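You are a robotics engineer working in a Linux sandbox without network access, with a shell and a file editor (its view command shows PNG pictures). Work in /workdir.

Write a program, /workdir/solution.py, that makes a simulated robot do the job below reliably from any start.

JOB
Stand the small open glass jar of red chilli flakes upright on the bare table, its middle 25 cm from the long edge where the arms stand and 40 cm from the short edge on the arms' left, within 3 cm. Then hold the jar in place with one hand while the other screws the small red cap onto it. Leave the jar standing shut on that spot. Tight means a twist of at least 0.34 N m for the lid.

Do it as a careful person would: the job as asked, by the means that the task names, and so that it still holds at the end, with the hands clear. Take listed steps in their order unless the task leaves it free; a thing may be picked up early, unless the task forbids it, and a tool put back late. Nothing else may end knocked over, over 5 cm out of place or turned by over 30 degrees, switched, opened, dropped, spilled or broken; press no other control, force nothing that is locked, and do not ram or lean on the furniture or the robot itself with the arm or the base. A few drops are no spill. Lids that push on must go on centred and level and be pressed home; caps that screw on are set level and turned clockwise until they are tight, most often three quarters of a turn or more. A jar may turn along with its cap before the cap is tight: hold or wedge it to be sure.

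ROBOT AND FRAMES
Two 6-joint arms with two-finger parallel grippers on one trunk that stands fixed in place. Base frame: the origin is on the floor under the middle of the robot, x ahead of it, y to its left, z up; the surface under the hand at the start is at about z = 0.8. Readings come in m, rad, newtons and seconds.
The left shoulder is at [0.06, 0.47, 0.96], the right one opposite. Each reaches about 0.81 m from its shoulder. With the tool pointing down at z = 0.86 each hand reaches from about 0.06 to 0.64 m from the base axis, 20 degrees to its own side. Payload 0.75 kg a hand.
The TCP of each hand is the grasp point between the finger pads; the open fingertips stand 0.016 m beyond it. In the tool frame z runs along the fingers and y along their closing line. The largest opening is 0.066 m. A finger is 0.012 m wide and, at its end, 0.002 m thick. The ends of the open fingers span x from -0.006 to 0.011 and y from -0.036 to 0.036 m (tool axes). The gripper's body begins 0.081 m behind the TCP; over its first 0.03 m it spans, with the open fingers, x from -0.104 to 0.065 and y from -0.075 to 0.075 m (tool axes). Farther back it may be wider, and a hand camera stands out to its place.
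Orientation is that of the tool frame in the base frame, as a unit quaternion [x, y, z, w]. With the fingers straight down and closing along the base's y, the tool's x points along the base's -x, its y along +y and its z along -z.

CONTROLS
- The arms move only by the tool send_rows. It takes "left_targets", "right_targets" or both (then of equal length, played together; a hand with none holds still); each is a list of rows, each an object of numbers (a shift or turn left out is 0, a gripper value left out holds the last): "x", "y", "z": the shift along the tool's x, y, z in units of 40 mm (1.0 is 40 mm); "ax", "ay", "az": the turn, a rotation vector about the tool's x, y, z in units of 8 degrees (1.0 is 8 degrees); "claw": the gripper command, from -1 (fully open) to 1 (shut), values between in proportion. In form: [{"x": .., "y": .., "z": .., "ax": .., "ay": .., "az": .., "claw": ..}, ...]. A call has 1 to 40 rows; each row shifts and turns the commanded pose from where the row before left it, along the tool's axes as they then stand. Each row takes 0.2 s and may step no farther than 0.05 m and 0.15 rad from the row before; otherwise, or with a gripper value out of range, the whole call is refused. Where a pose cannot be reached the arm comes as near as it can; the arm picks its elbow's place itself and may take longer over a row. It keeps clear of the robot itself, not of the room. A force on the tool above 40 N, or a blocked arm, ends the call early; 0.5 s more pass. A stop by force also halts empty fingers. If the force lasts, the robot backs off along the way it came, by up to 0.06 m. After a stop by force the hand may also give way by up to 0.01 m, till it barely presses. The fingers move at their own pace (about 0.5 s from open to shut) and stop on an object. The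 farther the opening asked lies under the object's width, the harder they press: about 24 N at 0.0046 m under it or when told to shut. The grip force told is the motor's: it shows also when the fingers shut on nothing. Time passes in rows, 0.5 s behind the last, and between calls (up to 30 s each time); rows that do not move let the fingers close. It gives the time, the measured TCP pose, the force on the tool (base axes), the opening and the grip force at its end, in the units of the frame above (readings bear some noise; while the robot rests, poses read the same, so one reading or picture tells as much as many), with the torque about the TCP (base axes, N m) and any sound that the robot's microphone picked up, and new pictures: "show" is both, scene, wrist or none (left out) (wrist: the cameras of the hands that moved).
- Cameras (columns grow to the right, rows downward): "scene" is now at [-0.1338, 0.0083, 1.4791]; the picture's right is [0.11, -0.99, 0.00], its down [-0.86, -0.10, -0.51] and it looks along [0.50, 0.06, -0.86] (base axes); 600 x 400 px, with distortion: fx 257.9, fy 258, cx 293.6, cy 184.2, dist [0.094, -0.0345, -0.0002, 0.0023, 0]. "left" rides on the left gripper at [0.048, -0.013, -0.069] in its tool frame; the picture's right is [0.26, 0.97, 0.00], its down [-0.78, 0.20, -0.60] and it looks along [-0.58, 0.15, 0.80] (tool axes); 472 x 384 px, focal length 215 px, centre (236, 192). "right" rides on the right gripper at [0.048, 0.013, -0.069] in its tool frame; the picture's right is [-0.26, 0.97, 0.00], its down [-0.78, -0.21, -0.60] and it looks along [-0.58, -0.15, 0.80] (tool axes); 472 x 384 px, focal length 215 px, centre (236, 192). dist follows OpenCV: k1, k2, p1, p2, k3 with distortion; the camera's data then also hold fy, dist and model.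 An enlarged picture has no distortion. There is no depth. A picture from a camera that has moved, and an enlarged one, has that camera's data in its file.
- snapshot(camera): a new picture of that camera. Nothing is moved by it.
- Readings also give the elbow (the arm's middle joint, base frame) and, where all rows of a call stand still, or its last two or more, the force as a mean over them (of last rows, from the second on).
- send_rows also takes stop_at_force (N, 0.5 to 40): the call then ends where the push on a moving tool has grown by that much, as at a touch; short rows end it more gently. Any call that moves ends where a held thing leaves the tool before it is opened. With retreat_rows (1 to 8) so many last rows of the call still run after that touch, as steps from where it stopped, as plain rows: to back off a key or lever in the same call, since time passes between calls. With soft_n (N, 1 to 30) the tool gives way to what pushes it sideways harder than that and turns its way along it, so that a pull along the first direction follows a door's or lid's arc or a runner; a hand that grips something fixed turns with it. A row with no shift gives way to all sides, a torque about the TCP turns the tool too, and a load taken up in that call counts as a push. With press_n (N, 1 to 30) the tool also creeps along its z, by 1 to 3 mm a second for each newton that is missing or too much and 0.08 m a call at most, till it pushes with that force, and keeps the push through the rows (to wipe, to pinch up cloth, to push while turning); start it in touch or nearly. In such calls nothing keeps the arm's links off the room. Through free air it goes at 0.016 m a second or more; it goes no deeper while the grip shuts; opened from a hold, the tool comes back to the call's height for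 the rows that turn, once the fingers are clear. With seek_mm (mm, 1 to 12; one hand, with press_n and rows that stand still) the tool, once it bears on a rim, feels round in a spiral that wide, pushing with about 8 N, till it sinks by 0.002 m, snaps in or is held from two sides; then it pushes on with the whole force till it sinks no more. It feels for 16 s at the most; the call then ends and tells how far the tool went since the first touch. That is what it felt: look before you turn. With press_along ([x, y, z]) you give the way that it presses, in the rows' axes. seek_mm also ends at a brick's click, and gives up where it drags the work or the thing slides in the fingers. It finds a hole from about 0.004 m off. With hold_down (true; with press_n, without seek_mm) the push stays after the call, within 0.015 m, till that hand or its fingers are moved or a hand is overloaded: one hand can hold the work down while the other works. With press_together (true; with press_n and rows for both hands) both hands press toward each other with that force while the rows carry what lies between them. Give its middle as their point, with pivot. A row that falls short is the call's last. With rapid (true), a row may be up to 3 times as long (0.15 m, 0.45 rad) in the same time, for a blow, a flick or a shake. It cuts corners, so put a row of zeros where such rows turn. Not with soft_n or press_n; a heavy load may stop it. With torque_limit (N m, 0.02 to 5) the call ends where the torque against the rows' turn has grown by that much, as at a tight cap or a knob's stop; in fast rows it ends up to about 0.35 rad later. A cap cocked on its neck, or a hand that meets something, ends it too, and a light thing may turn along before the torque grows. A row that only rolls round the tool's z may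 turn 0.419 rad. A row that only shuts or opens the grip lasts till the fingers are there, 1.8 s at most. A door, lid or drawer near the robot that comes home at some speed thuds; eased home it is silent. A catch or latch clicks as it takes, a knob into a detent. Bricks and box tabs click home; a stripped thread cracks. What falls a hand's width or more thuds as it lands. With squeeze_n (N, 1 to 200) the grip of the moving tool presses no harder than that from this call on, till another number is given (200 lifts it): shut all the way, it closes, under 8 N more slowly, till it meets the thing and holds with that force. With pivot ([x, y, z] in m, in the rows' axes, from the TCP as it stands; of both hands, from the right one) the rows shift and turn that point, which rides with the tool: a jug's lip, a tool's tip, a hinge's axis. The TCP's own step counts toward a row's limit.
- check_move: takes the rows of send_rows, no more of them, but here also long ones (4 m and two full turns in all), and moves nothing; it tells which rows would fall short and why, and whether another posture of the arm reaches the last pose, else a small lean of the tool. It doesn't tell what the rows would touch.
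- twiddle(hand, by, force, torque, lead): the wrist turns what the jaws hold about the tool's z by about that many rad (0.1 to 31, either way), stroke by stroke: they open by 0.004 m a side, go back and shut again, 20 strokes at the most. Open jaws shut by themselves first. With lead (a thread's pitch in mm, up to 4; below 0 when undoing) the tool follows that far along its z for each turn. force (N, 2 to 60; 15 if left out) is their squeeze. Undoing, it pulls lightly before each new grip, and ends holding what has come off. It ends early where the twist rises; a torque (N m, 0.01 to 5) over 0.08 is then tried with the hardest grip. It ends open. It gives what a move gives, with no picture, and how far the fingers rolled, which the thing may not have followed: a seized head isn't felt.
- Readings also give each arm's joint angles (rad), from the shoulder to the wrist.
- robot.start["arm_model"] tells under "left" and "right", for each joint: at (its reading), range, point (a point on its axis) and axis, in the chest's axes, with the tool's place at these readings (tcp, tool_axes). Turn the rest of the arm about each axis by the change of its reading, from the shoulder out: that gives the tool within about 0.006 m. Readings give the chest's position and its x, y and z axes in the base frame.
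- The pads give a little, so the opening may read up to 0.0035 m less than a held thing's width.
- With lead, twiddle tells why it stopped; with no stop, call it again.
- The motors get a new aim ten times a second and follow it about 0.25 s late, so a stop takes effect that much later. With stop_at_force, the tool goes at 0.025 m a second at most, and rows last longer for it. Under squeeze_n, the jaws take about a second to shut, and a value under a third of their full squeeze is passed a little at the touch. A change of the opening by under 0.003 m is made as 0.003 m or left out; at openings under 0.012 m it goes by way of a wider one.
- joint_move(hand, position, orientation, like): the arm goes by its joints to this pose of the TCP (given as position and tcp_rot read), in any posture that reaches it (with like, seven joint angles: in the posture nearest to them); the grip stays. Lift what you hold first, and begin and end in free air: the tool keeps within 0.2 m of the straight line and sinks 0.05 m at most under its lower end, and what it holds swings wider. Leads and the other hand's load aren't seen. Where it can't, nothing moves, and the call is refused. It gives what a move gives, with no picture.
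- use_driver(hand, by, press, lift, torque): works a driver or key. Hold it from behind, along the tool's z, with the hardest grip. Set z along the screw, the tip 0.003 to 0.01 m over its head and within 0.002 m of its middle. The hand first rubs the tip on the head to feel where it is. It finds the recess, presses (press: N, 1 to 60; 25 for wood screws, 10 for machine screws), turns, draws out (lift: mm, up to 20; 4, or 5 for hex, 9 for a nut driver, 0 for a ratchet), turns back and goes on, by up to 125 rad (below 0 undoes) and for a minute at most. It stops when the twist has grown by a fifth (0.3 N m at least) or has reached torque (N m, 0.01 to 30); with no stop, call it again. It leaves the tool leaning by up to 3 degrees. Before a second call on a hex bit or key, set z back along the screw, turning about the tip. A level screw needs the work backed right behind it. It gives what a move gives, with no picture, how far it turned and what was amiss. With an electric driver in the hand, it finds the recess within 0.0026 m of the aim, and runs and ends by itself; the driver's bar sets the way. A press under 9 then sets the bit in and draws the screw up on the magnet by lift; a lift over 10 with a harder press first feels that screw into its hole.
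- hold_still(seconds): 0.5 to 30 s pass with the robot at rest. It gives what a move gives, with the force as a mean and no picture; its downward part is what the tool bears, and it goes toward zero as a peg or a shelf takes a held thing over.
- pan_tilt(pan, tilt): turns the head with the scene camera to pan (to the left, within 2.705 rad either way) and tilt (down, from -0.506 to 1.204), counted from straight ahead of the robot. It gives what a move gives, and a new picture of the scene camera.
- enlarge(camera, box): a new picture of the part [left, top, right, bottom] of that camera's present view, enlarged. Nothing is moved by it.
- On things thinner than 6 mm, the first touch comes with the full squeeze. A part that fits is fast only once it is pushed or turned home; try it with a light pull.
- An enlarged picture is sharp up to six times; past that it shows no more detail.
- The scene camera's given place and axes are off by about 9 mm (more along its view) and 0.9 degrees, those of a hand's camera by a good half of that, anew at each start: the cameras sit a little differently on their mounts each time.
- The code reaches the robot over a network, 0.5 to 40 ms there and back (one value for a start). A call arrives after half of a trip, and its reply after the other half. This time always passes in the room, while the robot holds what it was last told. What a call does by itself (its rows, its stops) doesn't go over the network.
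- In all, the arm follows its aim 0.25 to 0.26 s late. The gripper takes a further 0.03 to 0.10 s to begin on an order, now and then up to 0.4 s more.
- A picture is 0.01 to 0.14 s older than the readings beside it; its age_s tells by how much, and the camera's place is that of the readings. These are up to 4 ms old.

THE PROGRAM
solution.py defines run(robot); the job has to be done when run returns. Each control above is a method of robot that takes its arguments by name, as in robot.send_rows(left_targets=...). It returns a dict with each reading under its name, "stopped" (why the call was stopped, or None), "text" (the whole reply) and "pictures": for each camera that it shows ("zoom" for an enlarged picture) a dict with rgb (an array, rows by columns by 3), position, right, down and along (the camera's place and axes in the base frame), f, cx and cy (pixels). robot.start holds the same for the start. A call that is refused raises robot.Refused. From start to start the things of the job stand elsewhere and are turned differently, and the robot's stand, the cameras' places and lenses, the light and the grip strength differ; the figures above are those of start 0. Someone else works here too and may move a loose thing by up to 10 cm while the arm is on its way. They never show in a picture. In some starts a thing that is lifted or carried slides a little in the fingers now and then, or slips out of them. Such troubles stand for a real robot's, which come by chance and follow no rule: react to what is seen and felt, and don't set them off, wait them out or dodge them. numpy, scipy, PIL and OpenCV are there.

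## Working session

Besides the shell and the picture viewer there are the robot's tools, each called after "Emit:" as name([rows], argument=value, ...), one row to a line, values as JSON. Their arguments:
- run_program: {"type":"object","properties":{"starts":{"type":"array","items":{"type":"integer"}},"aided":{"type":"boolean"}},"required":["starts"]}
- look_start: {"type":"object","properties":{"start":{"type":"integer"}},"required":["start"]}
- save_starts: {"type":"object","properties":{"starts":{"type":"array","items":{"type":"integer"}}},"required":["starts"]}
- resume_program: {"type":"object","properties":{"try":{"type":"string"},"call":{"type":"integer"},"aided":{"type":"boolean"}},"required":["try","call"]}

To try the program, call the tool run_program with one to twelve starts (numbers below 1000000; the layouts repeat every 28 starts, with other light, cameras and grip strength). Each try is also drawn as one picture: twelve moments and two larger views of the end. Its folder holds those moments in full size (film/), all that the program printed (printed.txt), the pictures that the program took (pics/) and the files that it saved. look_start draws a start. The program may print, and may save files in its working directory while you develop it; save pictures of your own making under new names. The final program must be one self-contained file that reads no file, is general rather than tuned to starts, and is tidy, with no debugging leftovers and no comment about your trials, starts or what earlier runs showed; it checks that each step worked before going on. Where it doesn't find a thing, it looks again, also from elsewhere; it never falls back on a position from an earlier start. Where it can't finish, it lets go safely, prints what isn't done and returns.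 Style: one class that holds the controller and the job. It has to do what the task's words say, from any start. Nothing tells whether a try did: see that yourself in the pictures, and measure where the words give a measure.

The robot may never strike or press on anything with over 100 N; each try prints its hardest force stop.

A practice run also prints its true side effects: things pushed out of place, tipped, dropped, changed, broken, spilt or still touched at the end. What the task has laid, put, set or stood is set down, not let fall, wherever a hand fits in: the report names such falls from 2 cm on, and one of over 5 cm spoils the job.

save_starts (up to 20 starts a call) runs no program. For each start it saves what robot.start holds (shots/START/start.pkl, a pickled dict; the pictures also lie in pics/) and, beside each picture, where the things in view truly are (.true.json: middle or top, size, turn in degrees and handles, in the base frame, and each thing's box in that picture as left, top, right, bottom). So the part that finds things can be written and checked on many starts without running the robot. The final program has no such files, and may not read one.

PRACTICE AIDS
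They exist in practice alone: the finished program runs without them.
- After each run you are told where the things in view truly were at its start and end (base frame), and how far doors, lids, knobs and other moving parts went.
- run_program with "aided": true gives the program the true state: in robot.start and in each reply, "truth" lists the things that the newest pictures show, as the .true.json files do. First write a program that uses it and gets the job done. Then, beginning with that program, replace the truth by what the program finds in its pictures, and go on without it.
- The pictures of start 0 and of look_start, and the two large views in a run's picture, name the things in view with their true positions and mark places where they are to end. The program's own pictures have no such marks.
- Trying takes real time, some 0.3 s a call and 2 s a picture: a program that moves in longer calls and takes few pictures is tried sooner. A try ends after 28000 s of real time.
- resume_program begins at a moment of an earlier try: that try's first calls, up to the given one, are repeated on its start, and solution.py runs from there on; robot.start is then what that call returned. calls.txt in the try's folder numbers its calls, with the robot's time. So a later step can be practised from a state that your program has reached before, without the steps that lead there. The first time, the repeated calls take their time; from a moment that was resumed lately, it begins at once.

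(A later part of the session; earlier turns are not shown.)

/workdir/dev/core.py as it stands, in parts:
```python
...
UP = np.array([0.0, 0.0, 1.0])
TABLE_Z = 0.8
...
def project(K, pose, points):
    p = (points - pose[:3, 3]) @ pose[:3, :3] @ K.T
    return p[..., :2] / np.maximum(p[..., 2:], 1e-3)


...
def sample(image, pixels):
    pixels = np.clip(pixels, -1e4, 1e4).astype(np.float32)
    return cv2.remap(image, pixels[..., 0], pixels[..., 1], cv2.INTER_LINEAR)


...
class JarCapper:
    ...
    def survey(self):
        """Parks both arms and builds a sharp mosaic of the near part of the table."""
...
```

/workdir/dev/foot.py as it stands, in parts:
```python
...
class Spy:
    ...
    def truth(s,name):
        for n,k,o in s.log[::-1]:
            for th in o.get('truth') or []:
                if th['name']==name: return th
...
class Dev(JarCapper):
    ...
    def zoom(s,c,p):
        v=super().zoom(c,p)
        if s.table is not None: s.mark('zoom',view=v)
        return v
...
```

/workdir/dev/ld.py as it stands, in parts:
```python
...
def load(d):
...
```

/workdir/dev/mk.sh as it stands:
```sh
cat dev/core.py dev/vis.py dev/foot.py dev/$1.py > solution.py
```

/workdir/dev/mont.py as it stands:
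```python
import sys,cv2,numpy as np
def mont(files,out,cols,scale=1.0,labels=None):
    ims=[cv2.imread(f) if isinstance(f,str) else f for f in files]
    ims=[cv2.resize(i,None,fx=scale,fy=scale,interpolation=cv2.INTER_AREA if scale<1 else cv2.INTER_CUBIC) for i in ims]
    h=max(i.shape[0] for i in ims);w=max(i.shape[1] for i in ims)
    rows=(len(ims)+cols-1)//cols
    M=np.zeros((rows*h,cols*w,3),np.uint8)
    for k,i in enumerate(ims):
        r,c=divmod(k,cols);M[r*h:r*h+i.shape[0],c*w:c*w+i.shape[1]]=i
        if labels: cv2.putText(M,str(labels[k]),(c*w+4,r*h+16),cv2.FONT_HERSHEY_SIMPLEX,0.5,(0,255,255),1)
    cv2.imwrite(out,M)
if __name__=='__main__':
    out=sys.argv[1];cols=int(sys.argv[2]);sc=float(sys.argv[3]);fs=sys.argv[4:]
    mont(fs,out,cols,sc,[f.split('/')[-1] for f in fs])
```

View /workdir/start0/pics/000_scene.png

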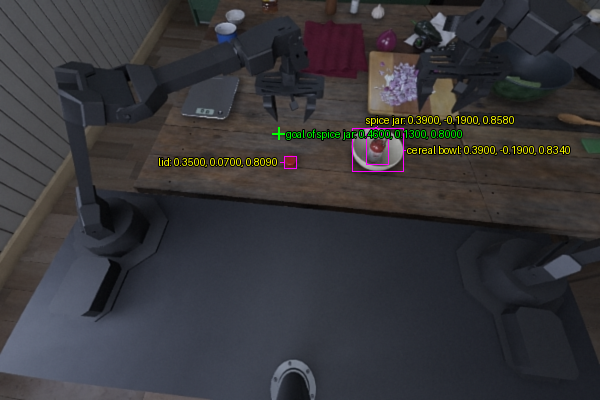

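```bash
cd /workdir; cat > dev/s9.py <<'EOF'
def script(j,spy):
    j.survey()
    C=lambda n:np.array(spy.truth(n)['centre'])
    j.zoom(C('spice jar'),6);j.zoom(C('lid'),6)
EOF
sh dev/mk.sh s9; cat runs/014_start0/out.txt | head -80
```

```text
start t 160.0 L [457.6 131.6 922.8] roll 0.871 gap 0.0373 F [-15.1, 13.1, 7.3] M [-0.2, -0.17, -0.01] R [460.1 131.1 853.1] [2.2, 0.9, -0.3] [0.06, -0.09, 0.05]
       spice jar [0.456, 0.134, 0.85] yaw -77.0 tilt 0 | lid [0.458, 0.134, 0.909] yaw -92.0 tilt 0
open t 161.7 L [457.7 131.3 922.8] roll 0.871 gap 0.0473 F [-6.3, 5.9, -2.4] M [-0.2, -0.16, -0.01] R [460.  131.2 853.2] [1.8, 0.6, 0.6] [0.05, -0.03, 0.01]
       spice jar [0.456, 0.134, 0.85] yaw -77.0 tilt 0 | lid [0.456, 0.134, 0.898] yaw -88.0 tilt 0
back t 163.2 L [456.8 131.9 910.9] roll 2.351 gap 0.0473 F [7.2, -4.6, 5.0] M [0.2, 0.27, -0.01] R [460.  131.2 853.2] [1.6, 0.9, 0.0] [0.07, -0.1, 0.06]
       spice jar [0.456, 0.134, 0.85] yaw -77.0 tilt 0 | lid [0.456, 0.134, 0.898] yaw -88.0 tilt 0
shut t 164.7 L [457.7 132.5 910.4] roll 2.356 gap 0.0377 F [12.2, -9.0, 8.0] M [0.2, 0.31, -0.03] R [459.7 131.3 853.2] [0.4, 0.7, -0.4] [0.1, -0.13, 0.03]
       spice jar [0.456, 0.134, 0.85] yaw -77.0 tilt 0 | lid [0.455, 0.134, 0.898] yaw -88.0 tilt 0
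turn t 166.3 L [457.7 132.7 910.1] roll 1.623 gap 0.0377 F [-8.5, 8.7, 0.1] M [-0.35, -0.6, 0.04] R [458.8 131.9 853.2] [-0.1, 1.5, 0.6] [0.11, 0.08, 0.05]
       spice jar [0.455, 0.135, 0.85] yaw -77.0 tilt 0 | lid [0.455, 0.135, 0.897] yaw -130.0 tilt 0
turn t 167.8 L [456.9 132.2 909.7] roll 0.869 gap 0.0377 F [-9.6, 7.8, 0.1] M [-0.46, -0.6, 0.06] R [457.9 132.6 853.3] [-0.3, 1.0, 0.4] [0.18, 0.14, -0.02]
       spice jar [0.454, 0.136, 0.85] yaw -77.0 tilt 1 | lid [0.454, 0.135, 0.897] yaw -173.0 tilt 1
still t 168.8 L [456.8 132.2 909.7] roll 0.866 gap 0.0377 F [-8.2, 6.7, -0.1] M [-0.44, -0.57, 0.05] R [457.9 132.6 853.3] [0.6, 0.9, -0.2] [0.24, 0.14, -0.04]
       spice jar [0.454, 0.136, 0.85] yaw -77.0 tilt 1 | lid [0.454, 0.135, 0.897] yaw -174.0 tilt 1
open t 170.7 L [456.9 132.1 909.7] roll 0.866 gap 0.0477 F [-2.0, 3.4, -1.4] M [-0.17, -0.08, 0.01] R [458.5 132.2 853.2] [0.3, 2.3, -0.1] [0.16, 0.09, -0.03]
       spice jar [0.454, 0.135, 0.85] yaw -77.0 tilt 1 | lid [0.454, 0.135, 0.897] yaw -173.0 tilt 1
back t 172.2 L [456.5 132.4 909.8] roll 2.346 gap 0.0477 F [-3.1, 3.2, 1.6] M [0.11, 0.13, -0.02] R [458.5 132.2 853.2] [0.2, -0.1, 0.1] [0.1, 0.04, -0.04]
       spice jar [0.454, 0.135, 0.85] yaw -77.0 tilt 1 | lid [0.454, 0.135, 0.897] yaw -173.0 tilt 1
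shut t 173.6 L [456.5 132.3 909.8] roll 2.351 gap 0.0381 F [-11.1, 8.5, 0.5] M [-0.25, -0.26, 0.03] R [458.6 132.1 853.2] [0.2, 1.0, -0.7] [0.09, -0.01, -0.06]
       spice jar [0.454, 0.135, 0.85] yaw -77.0 tilt 1 | lid [0.454, 0.135, 0.897] yaw -173.0 tilt 1
turn t 175.3 L [457.  132.2 909.4] roll 1.614 gap 0.0381 F [-3.4, 3.2, 0.3] M [-0.15, 0.0, 0.12] R [458.7 132.1 853.3] [0.4, 1.9, -0.9] [0.2, -0.03, 0.0]
       spice jar [0.455, 0.135, 0.85] yaw -77.0 tilt 1 | lid [0.454, 0.135, 0.896] yaw 145.0 tilt 1
turn t 176.8 L [457.1 132.1 909.1] roll 0.866 gap 0.0381 F [-2.3, 2.5, 0.0] M [-0.28, -0.12, 0.11] R [458.2 132.4 853.4] [0.0, 0.6, 0.6] [0.23, 0.06, -0.04]
       spice jar [0.454, 0.135, 0.85] yaw -77.0 tilt 1 | lid [0.454, 0.135, 0.896] yaw 102.0 tilt 1
still t 177.8 L [457.1 132.1 909. ] roll 0.864 gap 0.0381 F [-4.7, 3.6, 1.1] M [-0.44, -0.24, 0.07] R [458.2 132.4 853.3] [-0.1, 1.3, 0.3] [0.27, 0.05, -0.02]
       spice jar [0.454, 0.135, 0.85] yaw -77.0 tilt 1 | lid [0.454, 0.135, 0.896] yaw 102.0 tilt 1
open t 179.2 L [457.1 132.  909. ] roll 0.864 gap 0.0471 F [-3.9, 3.3, -0.8] M [-0.12, -0.09, -0.01] R [458.4 132.2 853.2] [0.1, 0.8, 0.4] [0.12, 0.03, -0.07]
       spice jar [0.454, 0.135, 0.85] yaw -77.0 tilt 1 | lid [0.454, 0.135, 0.896] yaw 102.0 tilt 1
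back t 180.8 L [456.5 131.9 908.2] roll 2.339 gap 0.0471 F [-2.6, 2.5, -0.2] M [-0.21, -0.3, -0.02] R [458.3 132.2 853.2] [0.1, 1.8, 0.6] [0.08, 0.02, -0.08]
       spice jar [0.454, 0.135, 0.85] yaw -77.0 tilt 1 | lid [0.454, 0.135, 0.896] yaw 102.0 tilt 1
shut t 182.2 L [456.4 132.1 908.2] roll 2.349 gap 0.038 F [11.5, -8.0, 7.6] M [0.25, 0.48, 0.0] R [458.5 131.9 853.2] [0.2, 1.0, -0.3] [0.12, 0.02, 0.02]
       spice jar [0.454, 0.135, 0.85] yaw -77.0 tilt 1 | lid [0.454, 0.135, 0.896] yaw 102.0 tilt 1
turn t 183.7 L [456.9 132.2 907.9] roll 1.613 gap 0.038 F [-4.8, 4.8, -0.1] M [-0.33, -0.32, 0.07] R [458.6 132.1 853.3] [-0.2, 0.7, 0.0] [0.07, 0.01, -0.03]
       spice jar [0.455, 0.135, 0.85] yaw -77.0 tilt 0 | lid [0.454, 0.135, 0.895] yaw 60.0 tilt 0
turn t 185.3 L [456.5 132.1 907.3] roll 0.88 gap 0.038 F [2.1, -1.9, 1.7] M [0.19, 0.05, 0.38] R [458.1 132.4 853.3] [-0.5, 1.5, -0.5] [0.11, -0.06, -0.32]
       spice jar [0.454, 0.135, 0.85] yaw -77.0 tilt 1 | lid [0.454, 0.135, 0.895] yaw 18.0 tilt 1
still t 186.3 L [456.5 132.1 907.2] roll 0.878 gap 0.038 F [2.6, -1.9, 2.6] M [0.15, 0.06, 0.4] R [458.1 132.4 853.2] [1.2, 1.4, 0.7] [0.05, 0.03, -0.34]
       spice jar [0.454, 0.135, 0.85] yaw -77.0 tilt 1 | lid [0.454, 0.135, 0.895] yaw 18.0 tilt 1
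open t 187.3 L [455.8 132.9 907.5] roll 0.857 gap 0.0469 F [-15.4, 13.5, -3.5] M [-0.26, -0.24, 0.05] R [458.3 132.1 853.2] [-0.2, 1.5, 0.3] [0.05, 0.09, -0.06]
       spice jar [0.454, 0.135, 0.85] yaw -77.0 tilt 0 | lid [0.454, 0.135, 0.895] yaw 18.0 tilt 0
back t 188.8 L [455.8 132.5 907.5] roll 2.344 gap 0.0469 F [-16.7, 13.3, -3.5] M [-0.22, -0.27, 0.02] R [458.3 132.1 853.2] [-0.4, 1.0, -0.4] [0.07, 0.1, -0.07]
       spice jar [0.454, 0.135, 0.85] yaw -77.0 tilt 0 | lid [0.454, 0.135, 0.895] yaw 18.0 tilt 0
shut t 190.3 L [456.2 132.8 907.6] roll 2.351 gap 0.0373 F [4.1, -2.4, 5.4] M [0.24, 0.43, -0.01] R [458.2 132.1 853.1] [0.5, 0.6, -0.4] [0.03, 0.04, 0.01]
       spice jar [0.454, 0.135, 0.85] yaw -77.0 tilt 1 | lid [0.454, 0.135, 0.895] yaw 18.0 tilt 1
turn t 192.6 L [452.4 127.5 907.9] roll 1.642 gap 0.0373 F [3.5, -6.3, 5.7] M [-0.15, 0.32, 0.49] R [457.6 132.6 853.3] [-0.8, 0.2, 1.7] [-0.17, -0.03, -0.36]
       spice jar [0.449, 0.129, 0.85] yaw -112.0 tilt 1 | lid [0.45, 0.13, 0.895] yaw -23.0 tilt 1
turn t 194.5 L [454.1 127.8 908. ] roll 0.887 gap 0.0373 F [7.4, -10.1, 7.0] M [0.02, 0.43, 0.42] R [457.1 133.1 853.8] [-2.0, 0.9, 0.1] [0.15, -0.04, -0.36]
       spice jar [0.449, 0.13, 0.851] yaw -143.0 tilt 3 | lid [0.451, 0.13, 0.895] yaw -65.0 tilt 3
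still t 195.6 L [454.  127.8 907.8] roll 0.887 gap 0.0373 F [10.5, -11.1, 7.5] M [0.02, 0.44, 0.47] R [457.2 133.1 853.8] [-1.6, 1.1, 0.4] [0.07, 0.06, -0.42]
       spice jar [0.449, 0.13, 0.851] yaw -143.0 tilt 3 | lid [0.451, 0.13, 0.895] yaw -65.0 tilt 3
open t 196.5 L [455.6 130.4 907.8] roll 0.862 gap 0.0473 F [-6.0, 4.3, -0.5] M [-0.3, -0.19, 0.11] R [458.6 132.3 853.9] [-1.3, 0.2, 0.4] [0.01, 0.13, -0.03]
       spice jar [0.45, 0.129, 0.851] yaw -143.0 tilt 3 | lid [0.452, 0.13, 0.895] yaw -64.0 tilt 3
back t 198.1 L [456.1 132.  907.9] roll 2.34 gap 0.0473 F [-10.6, 8.7, -2.6] M [-0.14, -0.36, -0.05] R [458.7 132.2 853.9] [-2.3, -0.3, 0.8] [0.0, 0.13, -0.06]
       spice jar [0.45, 0.129, 0.851] yaw -143.0 tilt 3 | lid [0.452, 0.13, 0.895] yaw -64.0 tilt 3
shut t 199.5 L [455.1 130.9 908. ] roll 2.346 gap 0.0381 F [-11.0, 8.4, 0.5] M [-0.35, -0.21, -0.12] R [460.1 131.3 853.8] [-0.5, -1.2, 0.4] [0.01, 0.09, 0.02]
       spice jar [0.452, 0.128, 0.851] yaw -143.0 tilt 2 | lid [0.453, 0.129, 0.895] yaw -64.0 tilt 2
   #33 send_rows stopped in row 3 (left hand): the torque grew by the amount asked; the commanded pose is now the measured one
turn t 200.7 L [456.4 131.9 907.8] roll 2.145 gap 0.0374 F [-5.0, 3.8, -1.4] M [-0.11, -0.21, -0.2] R [460.5 131.  853.9] [-0.7, -3.0, 1.8] [-0.24, 0.21, 0.19]
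       spice jar [0.452, 0.127, 0.85] yaw -146.0 tilt 2 | lid [0.453, 0.128, 0.895] yaw -67.0 tilt 2
still t 201.7 L [456.4 131.8 907.8] roll 2.149 gap 0.0374 F [-4.1, 4.1, -0.5] M [-0.06, -0.15, -0.17] R [460.6 130.9 854. ] [3.1, 3.3, 0.0] [-0.35, 0.24, 0.17]
       spice jar [0.452, 0.127, 0.85] yaw -146.0 tilt 2 | lid [0.453, 0.127, 0.895] yaw -67.0 tilt 2
open t 203.1 L [456.4 131.8 907.8] roll 2.149 gap 0.0475 F [-3.8, 2.6, -0.6] M [-0.16, -0.06, -0.01] R [460.6 130.9 853.9] [2.9, 3.5, 0.4] [-0.34, 0.19, 0.02]
       spice jar [0.452, 0.127, 0.85] yaw -146.0 tilt 2 | lid [0.453, 0.127, 0.895] yaw -67.0 tilt 2
back t 204.7 L [456.4 131.8 907.9] roll 2.367 gap 0.0475 F [-4.6, 4.2, -1.6] M [-0.16, -0.13, -0.02] R [460.5 130.8 853.9] [2.2, 3.1, 1.2] [-0.36, 0.15, 0.03]
       spice jar [0.452, 0.127, 0.85] yaw -146.0 tilt 2 | lid [0.453, 0.127, 0.895] yaw -67.0 tilt 2
shut t 206.1 L [455.3 131.1 907.9] roll 2.368 gap 0.0382 F [-3.5, 3.2, 1.0] M [-0.09, -0.13, 0.01] R [461.3 130.3 854. ] [2.3, 1.8, 0.4] [-0.27, 0.2, 0.03]
       spice jar [0.453, 0.127, 0.85] yaw -146.0 tilt 2 | lid [0.454, 0.127, 0.895] yaw -67.0 tilt 2
   #39 send_rows stopped in row 3 (left hand): the torque grew by the amount asked; the commanded pose is now the measured one
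turn t 207.4 L [457.5 133.  908.1] roll 2.11 gap 0.0374 F [-4.8, 4.0, -0.1] M [-0.13, -0.28, -0.16] R [462.1 129.7 853.8] [-1.7, -2.7, 1.7] [-0.28, 0.22, 0.16]
       spice jar [0.453, 0.126, 0.85] yaw -146.0 tilt 1 | lid [0.454, 0.125, 0.895] yaw -67.0 tilt 1
still t 208.4 L [457.5 132.9 908.1] roll 2.114 gap 0.0374 F [-4.1, 4.5, 0.3] M [-0.18, -0.17, -0.23] R [462.2 129.6 853.9] [0.9, 1.8, -0.2] [-0.29, 0.21, 0.19]
       spice jar [0.453, 0.126, 0.85] yaw -145.0 tilt 1 | lid [0.454, 0.125, 0.895] yaw -67.0 tilt 1
open t 209.8 L [457.5 132.8 908.2] roll 2.114 gap 0.0475 F [-2.9, 3.5, -1.1] M [-0.13, -0.06, -0.02] R [462.2 129.6 853.8] [3.0, 3.4, 0.4] [-0.35, 0.19, 0.03]
       spice jar [0.453, 0.126, 0.85] yaw -145.0 tilt 1 | lid [0.454, 0.125, 0.895] yaw -67.0 tilt 1
back t 211.4 L [457.5 132.9 908.1] roll 2.367 gap 0.0475 F [5.5, -4.7, 1.7] M [0.21, 0.18, -0.02] R [462.2 129.6 853.8] [1.9, 1.8, 0.7] [-0.34, 0.16, 0.04]
       spice jar [0.453, 0.126, 0.85] yaw -145.0 tilt 1 | lid [0.454, 0.125, 0.895] yaw -67.0 tilt 1
shut t 212.3 L [456.4 131.8 908.1] roll 2.372 gap 0.0374 F [4.7, -3.7, 1.8] M [0.01, 0.01, -0.04] R [463.4 128.9 854. ] [2.8, 2.1, -0.5] [-0.29, 0.18, 0.01]
       spice jar [0.454, 0.125, 0.85] yaw -146.0 tilt 1 | lid [0.455, 0.125, 0.895] yaw -67.0 tilt 1
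turn t 214.7 L [466.2 142.  908.8] roll 1.639 gap 0.0281 F [1.4, 8.2, -0.1] M [-0.09, 0.13, 0.2] R [461.1 130.5 854.2] [-7.3, -8.3, 1.0] [0.03, -0.19, -0.05]
       spice jar [0.452, 0.126, 0.85] yaw -145.0 tilt 1 | lid [0.451, 0.125, 0.895] yaw -66.0 tilt 1
```

Emit:
run_program(starts=[2,4,5,6,7,8,9,10,12,13,14,16], aided=true)

```text
start 2: the program ran to its end; ended at 5 s after 12 calls; force stops 0; side effects: none; picture: runs/016_start2/film.png
truly, at the start (base frame, m): spice jar middle [0.39, -0.223, 0.858], turned -90.0 degrees; plank table top [0.77, -0.39, 0.8], turned -90.0 degrees; lid middle [0.35, 0.07, 0.809], turned -90.0 degrees; cereal bowl middle [0.39, -0.223, 0.834], turned -90.0 degrees
truly, at the end (base frame, m): spice jar middle [0.39, -0.223, 0.858], turned -90.0 degrees; plank table top [0.77, -0.39, 0.8], turned -90.0 degrees; cereal bowl middle [0.39, -0.223, 0.834], turned -90.0 degrees; kitchen scale middle [0.61, 0.395, 0.809], turned -90.0 degrees
truly, parts that move: kitchen scale tare button slides from 0 (shut) to 2 (open) mm: -0 at the start, -0 to -0 on the way, -0 at the end

start 4: the program ran to its end; ended at 5 s after 12 calls; force stops 0; side effects: none; picture: runs/016_start4/film.png
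truly, at the start (base frame, m): spice jar middle [0.44, -0.261, 0.858], turned -90.0 degrees; lid middle [0.4, 0.07, 0.809], turned -90.0 degrees; cereal bowl middle [0.44, -0.261, 0.834], turned -90.0 degrees; onion piece middle [0.68, -0.286, 0.82], turned -145.0 degrees; onion piece middle [0.69, -0.281, 0.82], turned 49.0 degrees; onion piece middle [0.696, -0.308, 0.822], turned -90.0 degrees; onion piece middle [0.698, -0.304, 0.822], turned -90.0 degrees; onion piece middle [0.703, -0.3, 0.822], turned -90.0 degrees; onion piece middle [0.708, -0.297, 0.822], turned -90.0 degrees; onion piece middle [0.71, -0.277, 0.82], turned -90.0 degrees; onion piece middle [0.708, -0.259, 0.82], turned 47.0 degrees; onion piece middle [0.713, -0.381, 0.822], turned -90.0 degrees; onion piece middle [0.731, -0.313, 0.83], turned -89.0 degrees; onion piece middle [0.74, -0.361, 0.832], turned -91.0 degrees; onion piece middle [0.731, -0.255, 0.82], turned -149.0 degrees; onion piece middle [0.759, -0.326, 0.836], turned -92.0 degrees
truly, at the end (base frame, m): spice jar middle [0.44, -0.261, 0.858], turned -90.0 degrees; plank table top [0.82, -0.39, 0.8], turned -90.0 degrees; cereal bowl middle [0.44, -0.261, 0.834], turned -90.0 degrees; kitchen scale tare button middle [0.574, 0.34, 0.819], slid to -0.0 (shut 0.0, open 0.002)
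truly, parts that move: kitchen scale tare button slides from 0 (shut) to 2 (open) mm: -0 at the start, -0 to -0 on the way, -0 at the end

start 5: the program ran to its end; ended at 5 s after 12 calls; force stops 0; side effects: none; picture: runs/016_start5/film.png
truly, at the start (base frame, m): spice jar middle [0.39, -0.174, 0.858], turned -90.0 degrees; plank table top [0.77, -0.39, 0.8], turned -90.0 degrees; lid middle [0.35, 0.07, 0.809], turned -90.0 degrees; cereal bowl middle [0.39, -0.174, 0.834], turned -90.0 degrees
truly, at the end (base frame, m): spice jar middle [0.39, -0.174, 0.858], turned -90.0 degrees; plank table top [0.77, -0.39, 0.8], turned -90.0 degrees; cereal bowl middle [0.39, -0.174, 0.834], turned -90.0 degrees; kitchen scale middle [0.61, 0.395, 0.809], turned -90.0 degrees
truly, parts that move: kitchen scale tare button slides from 0 (shut) to 2 (open) mm: -0 at the start, -0 to -0 on the way, -0 at the end

start 6: the program ran to its end; ended at 5 s after 12 calls; force stops 0; side effects: none; picture: runs/016_start6/film.png
truly, at the start (base frame, m): spice jar middle [0.44, -0.253, 0.858], turned -90.0 degrees; lid middle [0.4, 0.07, 0.809], turned -90.0 degrees; cereal bowl middle [0.44, -0.253, 0.834], turned -90.0 degrees; onion piece middle [0.69, -0.281, 0.82], turned 49.0 degrees; onion piece middle [0.696, -0.308, 0.822], turned -90.0 degrees; onion piece middle [0.71, -0.277, 0.82], turned -90.0 degrees; onion piece middle [0.708, -0.259, 0.82], turned 47.0 degrees; onion piece middle [0.713, -0.381, 0.822], turned -90.0 degrees; kitchen scale tare button middle [0.574, 0.34, 0.819], slid to -0.0 (shut 0.0, open 0.002); onion piece middle [0.731, -0.255, 0.82], turned -149.0 degrees; onion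 piece middle [0.74, -0.361, 0.832], turned -91.0 degrees; onion piece middle [0.759, -0.326, 0.836], turned -92.0 degrees; onion piece middle [0.76, -0.344, 0.836], turned -92.0 degrees; onion piece middle [0.756, -0.249, 0.821], turned -90.0 degrees; onion piece middle [0.765, -0.267, 0.83], turned -86.0 degrees
truly, at the end (base frame, m): spice jar middle [0.44, -0.253, 0.858], turned -90.0 degrees; plank table top [0.82, -0.39, 0.8], turned -90.0 degrees; cereal bowl middle [0.44, -0.253, 0.834], turned -90.0 degrees
truly, parts that move: kitchen scale tare button slides from 0 (shut) to 2 (open) mm: -0 at the start, -0 to -0 on the way, -0 at the end

start 7: the program ran to its end; ended at 5 s after 12 calls; force stops 0; side effects: none; picture: runs/016_start7/film.png
truly, at the start (base frame, m): spice jar middle [0.316, -0.11, 0.858], turned -90.0 degrees; lid middle [0.4, 0.07, 0.809], turned -90.0 degrees; cereal bowl middle [0.316, -0.11, 0.834], turned -90.0 degrees; kitchen scale tare button middle [0.574, 0.34, 0.819], slid to -0.0 (shut 0.0, open 0.002)
truly, at the end (base frame, m): spice jar middle [0.316, -0.11, 0.858], turned -90.0 degrees; plank table top [0.82, -0.39, 0.8], turned -90.0 degrees; kitchen scale tare button middle [0.574, 0.34, 0.819], slid to -0.0 (shut 0.0, open 0.002); cereal bowl middle [0.316, -0.11, 0.834], turned -90.0 degrees
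truly, parts that move: kitchen scale tare button slides from 0 (shut) to 2 (open) mm: -0 at the start, -0 to -0 on the way, -0 at the end

start 8: the program ran to its end; ended at 5 s after 12 calls; force stops 0; side effects: none; picture: runs/016_start8/film.png
truly, at the start (base frame, m): spice jar middle [0.42, -0.16, 0.858], turned -90.0 degrees; plank table top [0.77, -0.44, 0.8], turned -90.0 degrees; lid middle [0.35, 0.02, 0.809], turned -90.0 degrees; cereal bowl middle [0.42, -0.16, 0.834], turned -90.0 degrees; kitchen scale tare button middle [0.524, 0.29, 0.819], slid to -0.0 (shut 0.0, open 0.002)
truly, at the end (base frame, m): spice jar middle [0.42, -0.16, 0.858], turned -90.0 degrees; plank table top [0.77, -0.44, 0.8], turned -90.0 degrees; kitchen scale tare button middle [0.524, 0.29, 0.819], slid to -0.0 (shut 0.0, open 0.002); cereal bowl middle [0.42, -0.16, 0.834], turned -90.0 degrees; kitchen scale middle [0.61, 0.345, 0.809], turned -90.0 degrees; onion piece middle [0.646, -0.358, 0.822], turned -90.0 degrees
truly, parts that move: kitchen scale tare button slides from 0 (shut) to 2 (open) mm: -0 at the start, -0 to -0 on the way, -0 at the end

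start 9: the program ran to its end; ended at 5 s after 12 calls; force stops 0; side effects: none; picture: runs/016_start9/film.png
truly, at the start (base frame, m): spice jar middle [0.39, -0.268, 0.858], turned -90.0 degrees; plank table top [0.77, -0.44, 0.8], turned -90.0 degrees; lid middle [0.35, 0.02, 0.809], turned -90.0 degrees; cereal bowl middle [0.39, -0.268, 0.834], turned -90.0 degrees; kitchen scale tare button middle [0.524, 0.29, 0.819], slid to -0.0 (shut 0.0, open 0.002); onion piece middle [0.64, -0.331, 0.82], turned 49.0 degrees; onion piece middle [0.646, -0.358, 0.822], turned -90.0 degrees; onion piece middle [0.66, -0.327, 0.82], turned -90.0 degrees; onion piece middle [0.658, -0.309, 0.82], turned 47.0 degrees
truly, at the end (base frame, m): spice jar middle [0.39, -0.268, 0.858], turned -90.0 degrees; plank table top [0.77, -0.44, 0.8], turned -90.0 degrees; cereal bowl middle [0.39, -0.268, 0.834], turned -90.0 degrees; kitchen scale middle [0.61, 0.345, 0.809], turned -90.0 degrees; onion piece middle [0.646, -0.358, 0.822], turned -90.0 degrees
truly, parts that move: kitchen scale tare button slides from 0 (shut) to 2 (open) mm: -0 at the start, -0 to -0 on the way, -0 at the end

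start 10: the program ran to its end; ended at 5 s after 12 calls; force stops 0; side effects: none; picture: runs/016_start10/film.png
truly, at the start (base frame, m): spice jar middle [0.44, -0.236, 0.858], turned -90.0 degrees; plank table top [0.82, -0.39, 0.8], turned -90.0 degrees; cereal bowl middle [0.44, -0.236, 0.834], turned -90.0 degrees; lid middle [0.4, 0.07, 0.809], turned -90.0 degrees; onion piece middle [0.696, -0.308, 0.822], turned -90.0 degrees; onion piece middle [0.708, -0.259, 0.82], turned 47.0 degrees
truly, at the end (base frame, m): spice jar middle [0.44, -0.236, 0.858], turned -90.0 degrees; plank table top [0.82, -0.39, 0.8], turned -90.0 degrees; cereal bowl middle [0.44, -0.236, 0.834], turned -90.0 degrees
truly, parts that move: kitchen scale tare button slides from 0 (shut) to 2 (open) mm: -0 at the start, -0 to -0 on the way, -0 at the end

start 12: the program ran to its end; ended at 5 s after 12 calls; force stops 0; side effects: none; picture: runs/016_start12/film.png
truly, at the start (base frame, m): spice jar middle [0.39, -0.312, 0.858], turned -90.0 degrees; plank table top [0.77, -0.44, 0.8], turned -90.0 degrees; lid middle [0.35, 0.02, 0.809], turned -90.0 degrees; cereal bowl middle [0.39, -0.312, 0.834], turned -90.0 degrees; onion piece middle [0.646, -0.358, 0.822], turned -90.0 degrees; onion piece middle [0.64, -0.331, 0.82], turned 49.0 degrees; onion piece middle [0.66, -0.327, 0.82], turned -90.0 degrees; onion piece middle [0.658, -0.309, 0.82], turned 47.0 degrees; onion piece middle [0.663, -0.431, 0.822], turned -90.0 degrees; onion piece middle [0.69, -0.411, 0.832], turned -91.0 degrees; onion piece middle [0.681, -0.305, 0.82], turned -149.0 degrees; onion piece middle [0.709, -0.376, 0.836], turned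 -92.0 degrees; onion piece middle [0.71, -0.394, 0.836], turned -92.0 degrees; onion piece middle [0.715, -0.317, 0.83], turned -86.0 degrees; onion piece middle [0.706, -0.299, 0.821], turned -90.0 degrees
truly, at the end (base frame, m): spice jar middle [0.39, -0.312, 0.858], turned -90.0 degrees; plank table top [0.77, -0.44, 0.8], turned -90.0 degrees; cereal bowl middle [0.39, -0.312, 0.834], turned -90.0 degrees; kitchen scale middle [0.61, 0.345, 0.809], turned -90.0 degrees; onion piece middle [0.646, -0.358, 0.822], turned -90.0 degrees
truly, parts that move: kitchen scale tare button slides from 0 (shut) to 2 (open) mm: -0 at the start, -0 to -0 on the way, -0 at the end

start 13: the program ran to its end; ended at 5 s after 12 calls; force stops 0; side effects: none; picture: runs/016_start13/film.png
truly, at the start (base frame, m): spice jar middle [0.39, -0.239, 0.858], turned -90.0 degrees; plank table top [0.77, -0.44, 0.8], turned -90.0 degrees; lid middle [0.35, 0.02, 0.809], turned -90.0 degrees; cereal bowl middle [0.39, -0.239, 0.834], turned -90.0 degrees; onion piece middle [0.64, -0.331, 0.82], turned 49.0 degrees; onion piece middle [0.646, -0.358, 0.822], turned -90.0 degrees; onion piece middle [0.658, -0.309, 0.82], turned 47.0 degrees; onion piece middle [0.66, -0.327, 0.82], turned -90.0 degrees; onion piece middle [0.681, -0.305, 0.82], turned -149.0 degrees; onion piece middle [0.706, -0.299, 0.821], turned -90.0 degrees; onion piece middle [0.663, -0.431, 0.822], turned -90.0 degrees; onion piece middle [0.715, -0.317, 0.83], turned -86.0 degrees; onion piece middle [0.69, -0.411, 0.832], turned -91.0 degrees; onion piece middle [0.709, -0.376, 0.836], turned -92.0 degrees; onion piece middle [0.71, -0.394, 0.836], turned -92.0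 degrees; onion piece middle [0.732, -0.307, 0.828], turned -90.0 degrees
truly, at the end (base frame, m): spice jar middle [0.39, -0.239, 0.858], turned -90.0 degrees; plank table top [0.77, -0.44, 0.8], turned -90.0 degrees; cereal bowl middle [0.39, -0.239, 0.834], turned -90.0 degrees; kitchen scale middle [0.61, 0.345, 0.809], turned -90.0 degrees; onion piece middle [0.646, -0.358, 0.822], turned -90.0 degrees; onion piece middle [0.64, -0.331, 0.82], turned 49.0 degrees
truly, parts that move: kitchen scale tare button slides from 0 (shut) to 2 (open) mm: -0 at the start, -0 to -0 on the way, -0 at the end

start 14: the program ran to its end; ended at 5 s after 12 calls; force stops 0; side effects: none; picture: runs/016_start14/film.png
truly, at the start (base frame, m): spice jar middle [0.39, -0.29, 0.858], turned -90.0 degrees; plank table top [0.77, -0.39, 0.8], turned -90.0 degrees; lid middle [0.35, 0.07, 0.809], turned -90.0 degrees; cereal bowl middle [0.39, -0.29, 0.834], turned -90.0 degrees; onion piece middle [0.64, -0.282, 0.82], turned 49.0 degrees; onion piece middle [0.646, -0.308, 0.822], turned -90.0 degrees; onion piece middle [0.658, -0.259, 0.82], turned 47.0 degrees
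truly, at the end (base frame, m): spice jar middle [0.39, -0.29, 0.858], turned -90.0 degrees; plank table top [0.77, -0.39, 0.8], turned -90.0 degrees; cereal bowl middle [0.39, -0.29, 0.834], turned -90.0 degrees; kitchen scale middle [0.61, 0.395, 0.809], turned -90.0 degrees
truly, parts that move: kitchen scale tare button slides from 0 (shut) to 2 (open) mm: -0 at the start, -0 to -0 on the way, -0 at the end

start 16: the program ran to its end; ended at 5 s after 12 calls; force stops 0; side effects: none; picture: runs/016_start16/film.png
truly, at the start (base frame, m): spice jar middle [0.39, -0.126, 0.858], turned -90.0 degrees; lid middle [0.35, 0.02, 0.809], turned -90.0 degrees; cereal bowl middle [0.39, -0.126, 0.834], turned -90.0 degrees; kitchen scale tare button middle [0.524, 0.29, 0.819], slid to -0.0 (shut 0.0, open 0.002)
truly, at the end (base frame, m): spice jar middle [0.39, -0.126, 0.858], turned -90.0 degrees; plank table top [0.77, -0.44, 0.8], turned -90.0 degrees; kitchen scale tare button middle [0.524, 0.29, 0.819], slid to -0.0 (shut 0.0, open 0.002); kitchen scale middle [0.61, 0.345, 0.809], turned -90.0 degrees; cereal bowl middle [0.39, -0.126, 0.834], turned -90.0 degrees; onion piece middle [0.646, -0.358, 0.822], turned -90.0 degrees
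truly, parts that move: kitchen scale tare button slides from 0 (shut) to 2 (open) mm: -0 at the start, -0 to -0 on the way, -0 at the end
```

```bash
cd /workdir; cat > dev/t.py <<'EOF'
from ld import *
import glob,os
ims=[];lab=[]
for d in sorted(glob.glob('/workdir/runs/016_*')):
    j=load(os.path.basename(d))
    for m,n in zip(j.marks,('spice jar','lid')):
        v=m['view'];c=project(v.K,v.pose,np.array(m['truth'][n]['centre']))
        h,w=v.rgb.shape[:2]
        A=np.array([[0.6,0,120-0.6*c[0]],[0,0.6,120-0.6*c[1]]]) if n!='lid' else np.array([[1.,0,120-c[0]],[0,1,120-c[1]]])
        ims.append(cv2.warpAffine(v.rgb[...,::-1].astype(np.uint8),A,(240,240),flags=cv2.INTER_AREA));lab.append(d[-7:])
print(v.rgb.shape,v.K)
mont(ims,'/workdir/dev/m.png',6,1.0,lab)
EOF
cd dev; python3 t.py
```

```text
(396, 600, 3) [[1829.4    0.   166.1]
 [   0.  1829.4   42.7]
 [   0.     0.     1. ]]
```

View /workdir/dev/m.png

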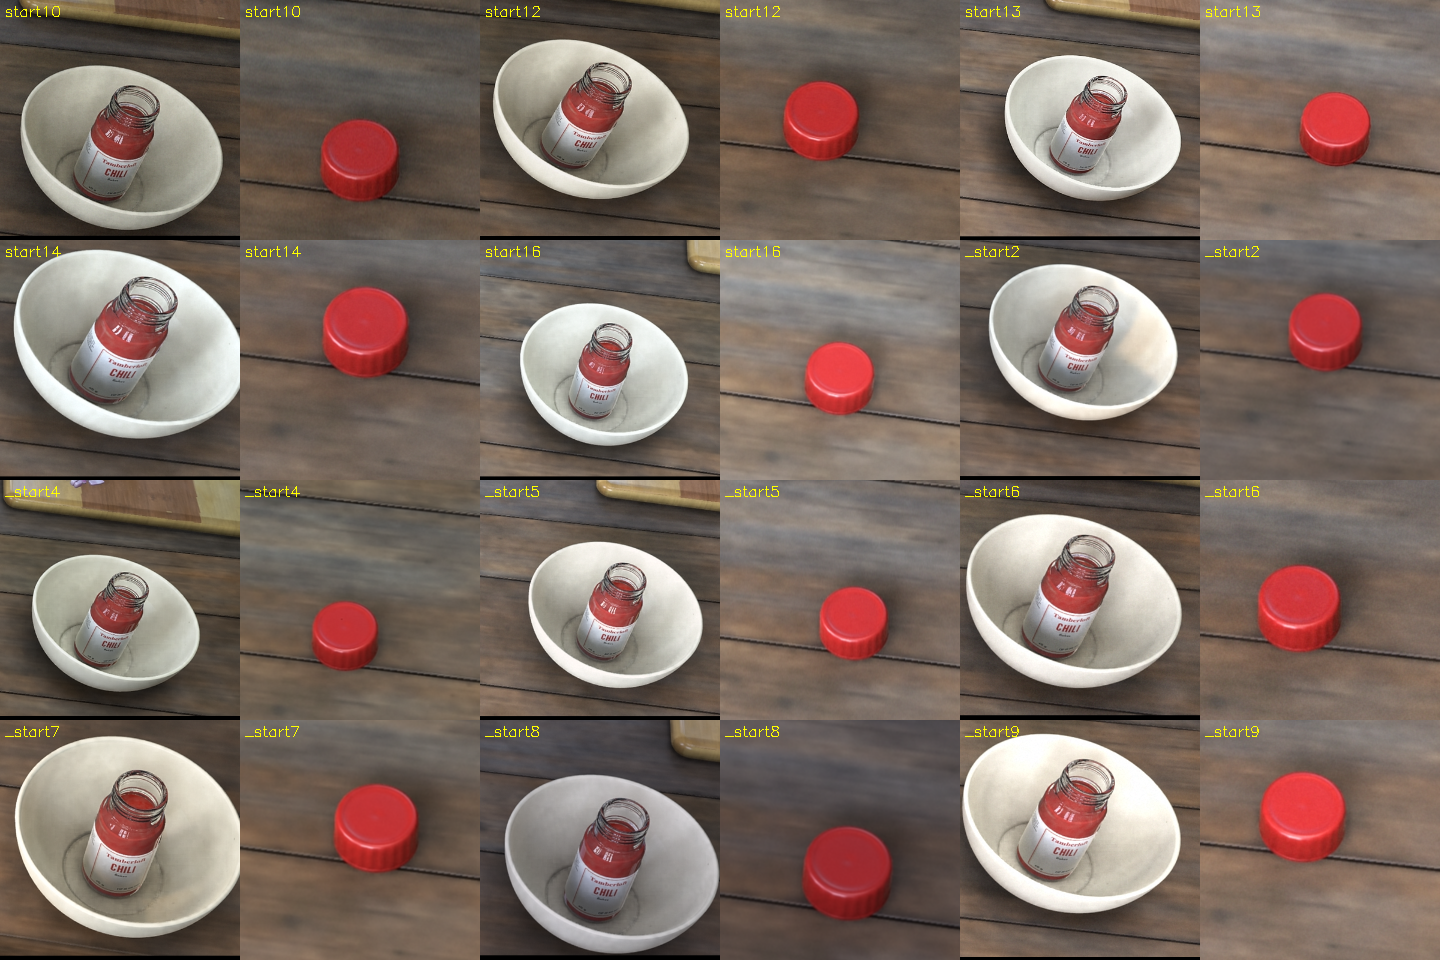

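```bash
cd /workdir; cat > dev/t.py <<'EOF'
from ld import *
import glob,os
ds=sorted(glob.glob('/workdir/runs/016_*'))+sorted(glob.glob('/workdir/runs/008_*'))+['007_start1','012_start0']
ims=[];lab=[]
for d in ds:
    j=load(os.path.basename(d));t=j.table
    X,Y=np.meshgrid(np.arange(0.6,0.12,-0.0015),np.arange(0.66,0.2,-0.0015),indexing='ij')
    im=sample(t.rgb,project(t.K,t.pose,np.stack([X,Y,0*X+0.8],-1)))
    ims.append(np.clip(im[...,::-1]*110/np.median(im[50:150,200:]),0,255).astype(np.uint8));lab.append(d[-7:])
mont(ims,'/workdir/dev/m.png',6,0.85,lab)
EOF
cd dev; python3 t.py
```

```text
(no output)
```

View /workdir/dev/m.png

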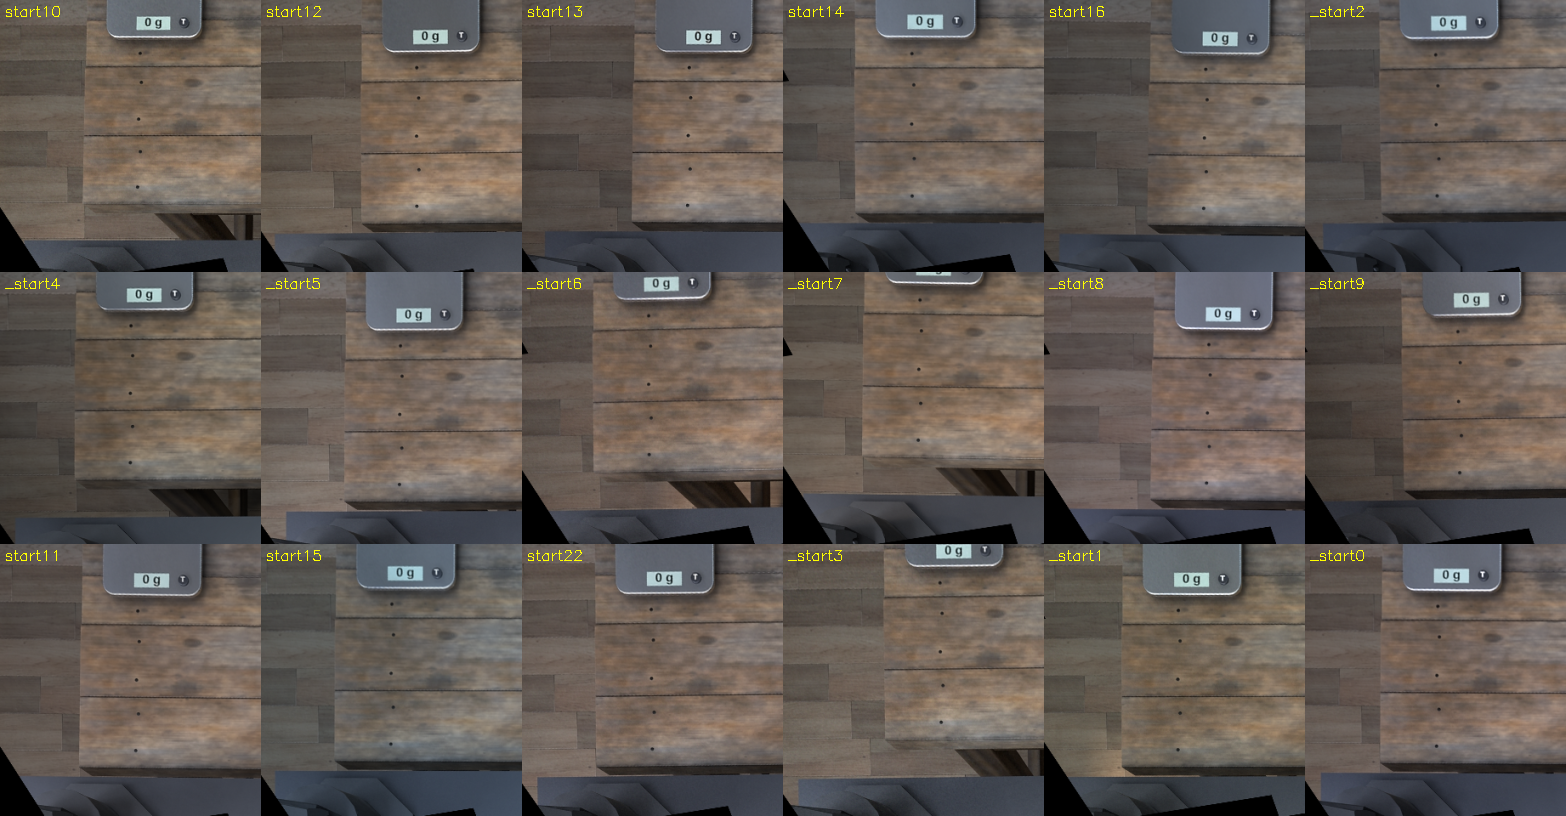

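```bash
cd /workdir; cat > dev/t.py <<'EOF'
from ld import *
import glob,os
ds=sorted(glob.glob('/workdir/runs/016_*'))+sorted(glob.glob('/workdir/runs/008_*'))+['007_start1','012_start0']
def edge_steps(t,across,offsets,stations):
    """For each offset and slant, typical brightness step over a line."""
    along=np.cross(UP,across)
    best=[]
    mid=stations.mean()
    for slant in np.arange(-0.04,0.041,0.004):
        P=(offsets[:,None]+slant*(stations-mid))[...,None]*across+stations[None,:,None]*along+TABLE_Z*UP
        g=np.log(sample(t.rgb,project(t.K,t.pose,P)).mean(-1)+8)
        g=cv2.blur(g,(5,1))
        fine=np.median(np.abs(g[2:]-g[:-2]),axis=1)
        from scipy.ndimage import median_filter
        m=median_filter(g,(11,1))
        step=np.median(m[4:]-m[:-4],axis=1)
        best.append((slant,fine[1:-1],step))
    return best
ims=[];lab=[]
for d in ds:
    j=load(os.path.basename(d));t=j.table
    off=np.arange(0.14,0.45,0.001)
    b=edge_steps(t,np.array([1.,0,0]),off,np.arange(-0.3,0.42,0.002))
    s,f,st=max(b,key=lambda e:(e[1]**2).sum())
    o=off[2:-2]
    pk=[i for i in range(3,len(o)-3) if abs(st[i])==np.abs(st[i-3:i+4]).max() and abs(st[i])>0.035]
    print(d[-8:],'slant %.3f'%s,' '.join('%.3f:%.2f'%(o[i],st[i]) for i in pk[::-1]))
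    off=np.arange(-0.68,-0.25,0.001)
    b=edge_steps(t,np.array([0,-1.,0]),off,np.arange(0.28,0.52,0.002))
    s,f,st=max(b,key=lambda e:(e[1]**2).sum());o=off[2:-2]
    pk=[i for i in range(3,len(o)-3) if abs(st[i])==np.abs(st[i-3:i+4]).max() and abs(st[i])>0.02]
    print('      left slant %.3f'%s,' '.join('%.3f:%.2f'%(-o[i],st[i]) for i in pk[::-1]),'fine',-o[np.argmax(f)].round(3),f.max().round(3),np.sort(f)[-12].round(3))
EOF
cd dev; python3 t.py
```

```text
_start10 slant -0.000 0.367:0.04 0.359:-0.08 0.243:0.14 0.232:0.05 0.225:0.30 0.178:-0.22
      left slant 0.016 0.512:0.13 fine 0.512 0.177 0.017
_start12 slant -0.008 0.338:0.04 0.331:-0.07 0.211:0.64 0.194:-0.53
      left slant 0.004 0.485:0.11 fine 0.484 0.136 0.016
_start13 slant -0.000 0.389:0.04 0.336:0.04 0.328:-0.09 0.209:0.78 0.192:-0.60
      left slant 0.020 0.465:0.18 fine 0.465 0.196 0.017
_start14 slant -0.000 0.411:0.04 0.356:0.05 0.348:-0.09 0.236:0.06 0.226:0.65 0.208:-0.57
      left slant -0.004 0.534:0.17 fine 0.534 0.169 0.014
_start16 slant 0.012 0.328:0.04 0.321:-0.10 0.200:0.80 0.183:-0.67
      left slant 0.020 0.475:0.06 fine 0.476 0.069 0.014
6_start2 slant -0.008 0.359:0.05 0.351:-0.10 0.229:0.79 0.213:-0.68
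      left slant -0.016 0.528:0.14 fine 0.528 0.108 0.014
6_start4 slant -0.004 0.416:0.04 0.364:0.04 0.356:-0.10 0.237:0.42 0.219:0.75 0.190:-0.04 0.181:-0.07 0.171:-0.77
      left slant 0.004 0.528:0.11 fine 0.529 0.091 0.013
6_start5 slant -0.004 0.319:-0.07 0.198:0.70 0.181:-0.52
      left slant 0.016 0.514:0.06 fine 0.513 0.084 0.015
6_start6 slant -0.016 0.384:0.04 0.377:-0.09 0.256:0.15 0.246:0.09 0.238:0.26 0.189:-0.22
      left slant -0.008 0.535:0.16 fine 0.536 0.16 0.016
6_start7 slant 0.012 0.398:0.04 0.391:-0.05 0.271:0.13 0.259:0.06 0.252:0.38 0.203:-0.29
      left slant 0.008 0.521:0.15 fine 0.52 0.213 0.013
6_start8 slant 0.008 0.377:0.04 0.324:0.06 0.316:-0.09 0.197:0.72 0.179:-0.61
      left slant 0.024 0.471:0.08 fine 0.47 0.099 0.014
6_start9 slant -0.016 0.406:0.04 0.351:0.04 0.344:-0.08 0.221:0.87 0.205:-0.75
      left slant -0.012 0.489:0.17 fine 0.489 0.174 0.014
_start11 slant 0.012 0.331:0.04 0.324:-0.04 0.203:0.60 0.187:-0.56
      left slant 0.024 0.519:0.23 fine 0.519 0.222 0.014
_start15 slant -0.000 0.346:0.04 0.339:-0.10 0.217:0.79 0.200:-0.66
      left slant 0.012 0.531:0.13 fine 0.53 0.113 0.013
_start22 slant -0.012 0.396:0.04 0.342:0.05 0.335:-0.09 0.214:0.71 0.197:-0.59
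      left slant -0.004 0.531:0.05 fine 0.531 0.073 0.016
8_start3 slant -0.012 0.389:0.04 0.381:-0.05 0.262:0.12 0.243:0.33 0.194:-0.23
      left slant -0.012 0.482:0.08 fine 0.482 0.111 0.016
7_start1 slant -0.004 0.337:0.04 0.330:-0.08 0.209:0.74 0.192:-0.64
      left slant 0.012 0.524:0.12 fine 0.523 0.129 0.017
2_start0 slant 0.004 0.395:0.04 0.341:0.04 0.334:-0.08 0.213:0.77 0.196:-0.66
      left slant 0.012 0.527:0.14 fine 0.527 0.159 0.014
```

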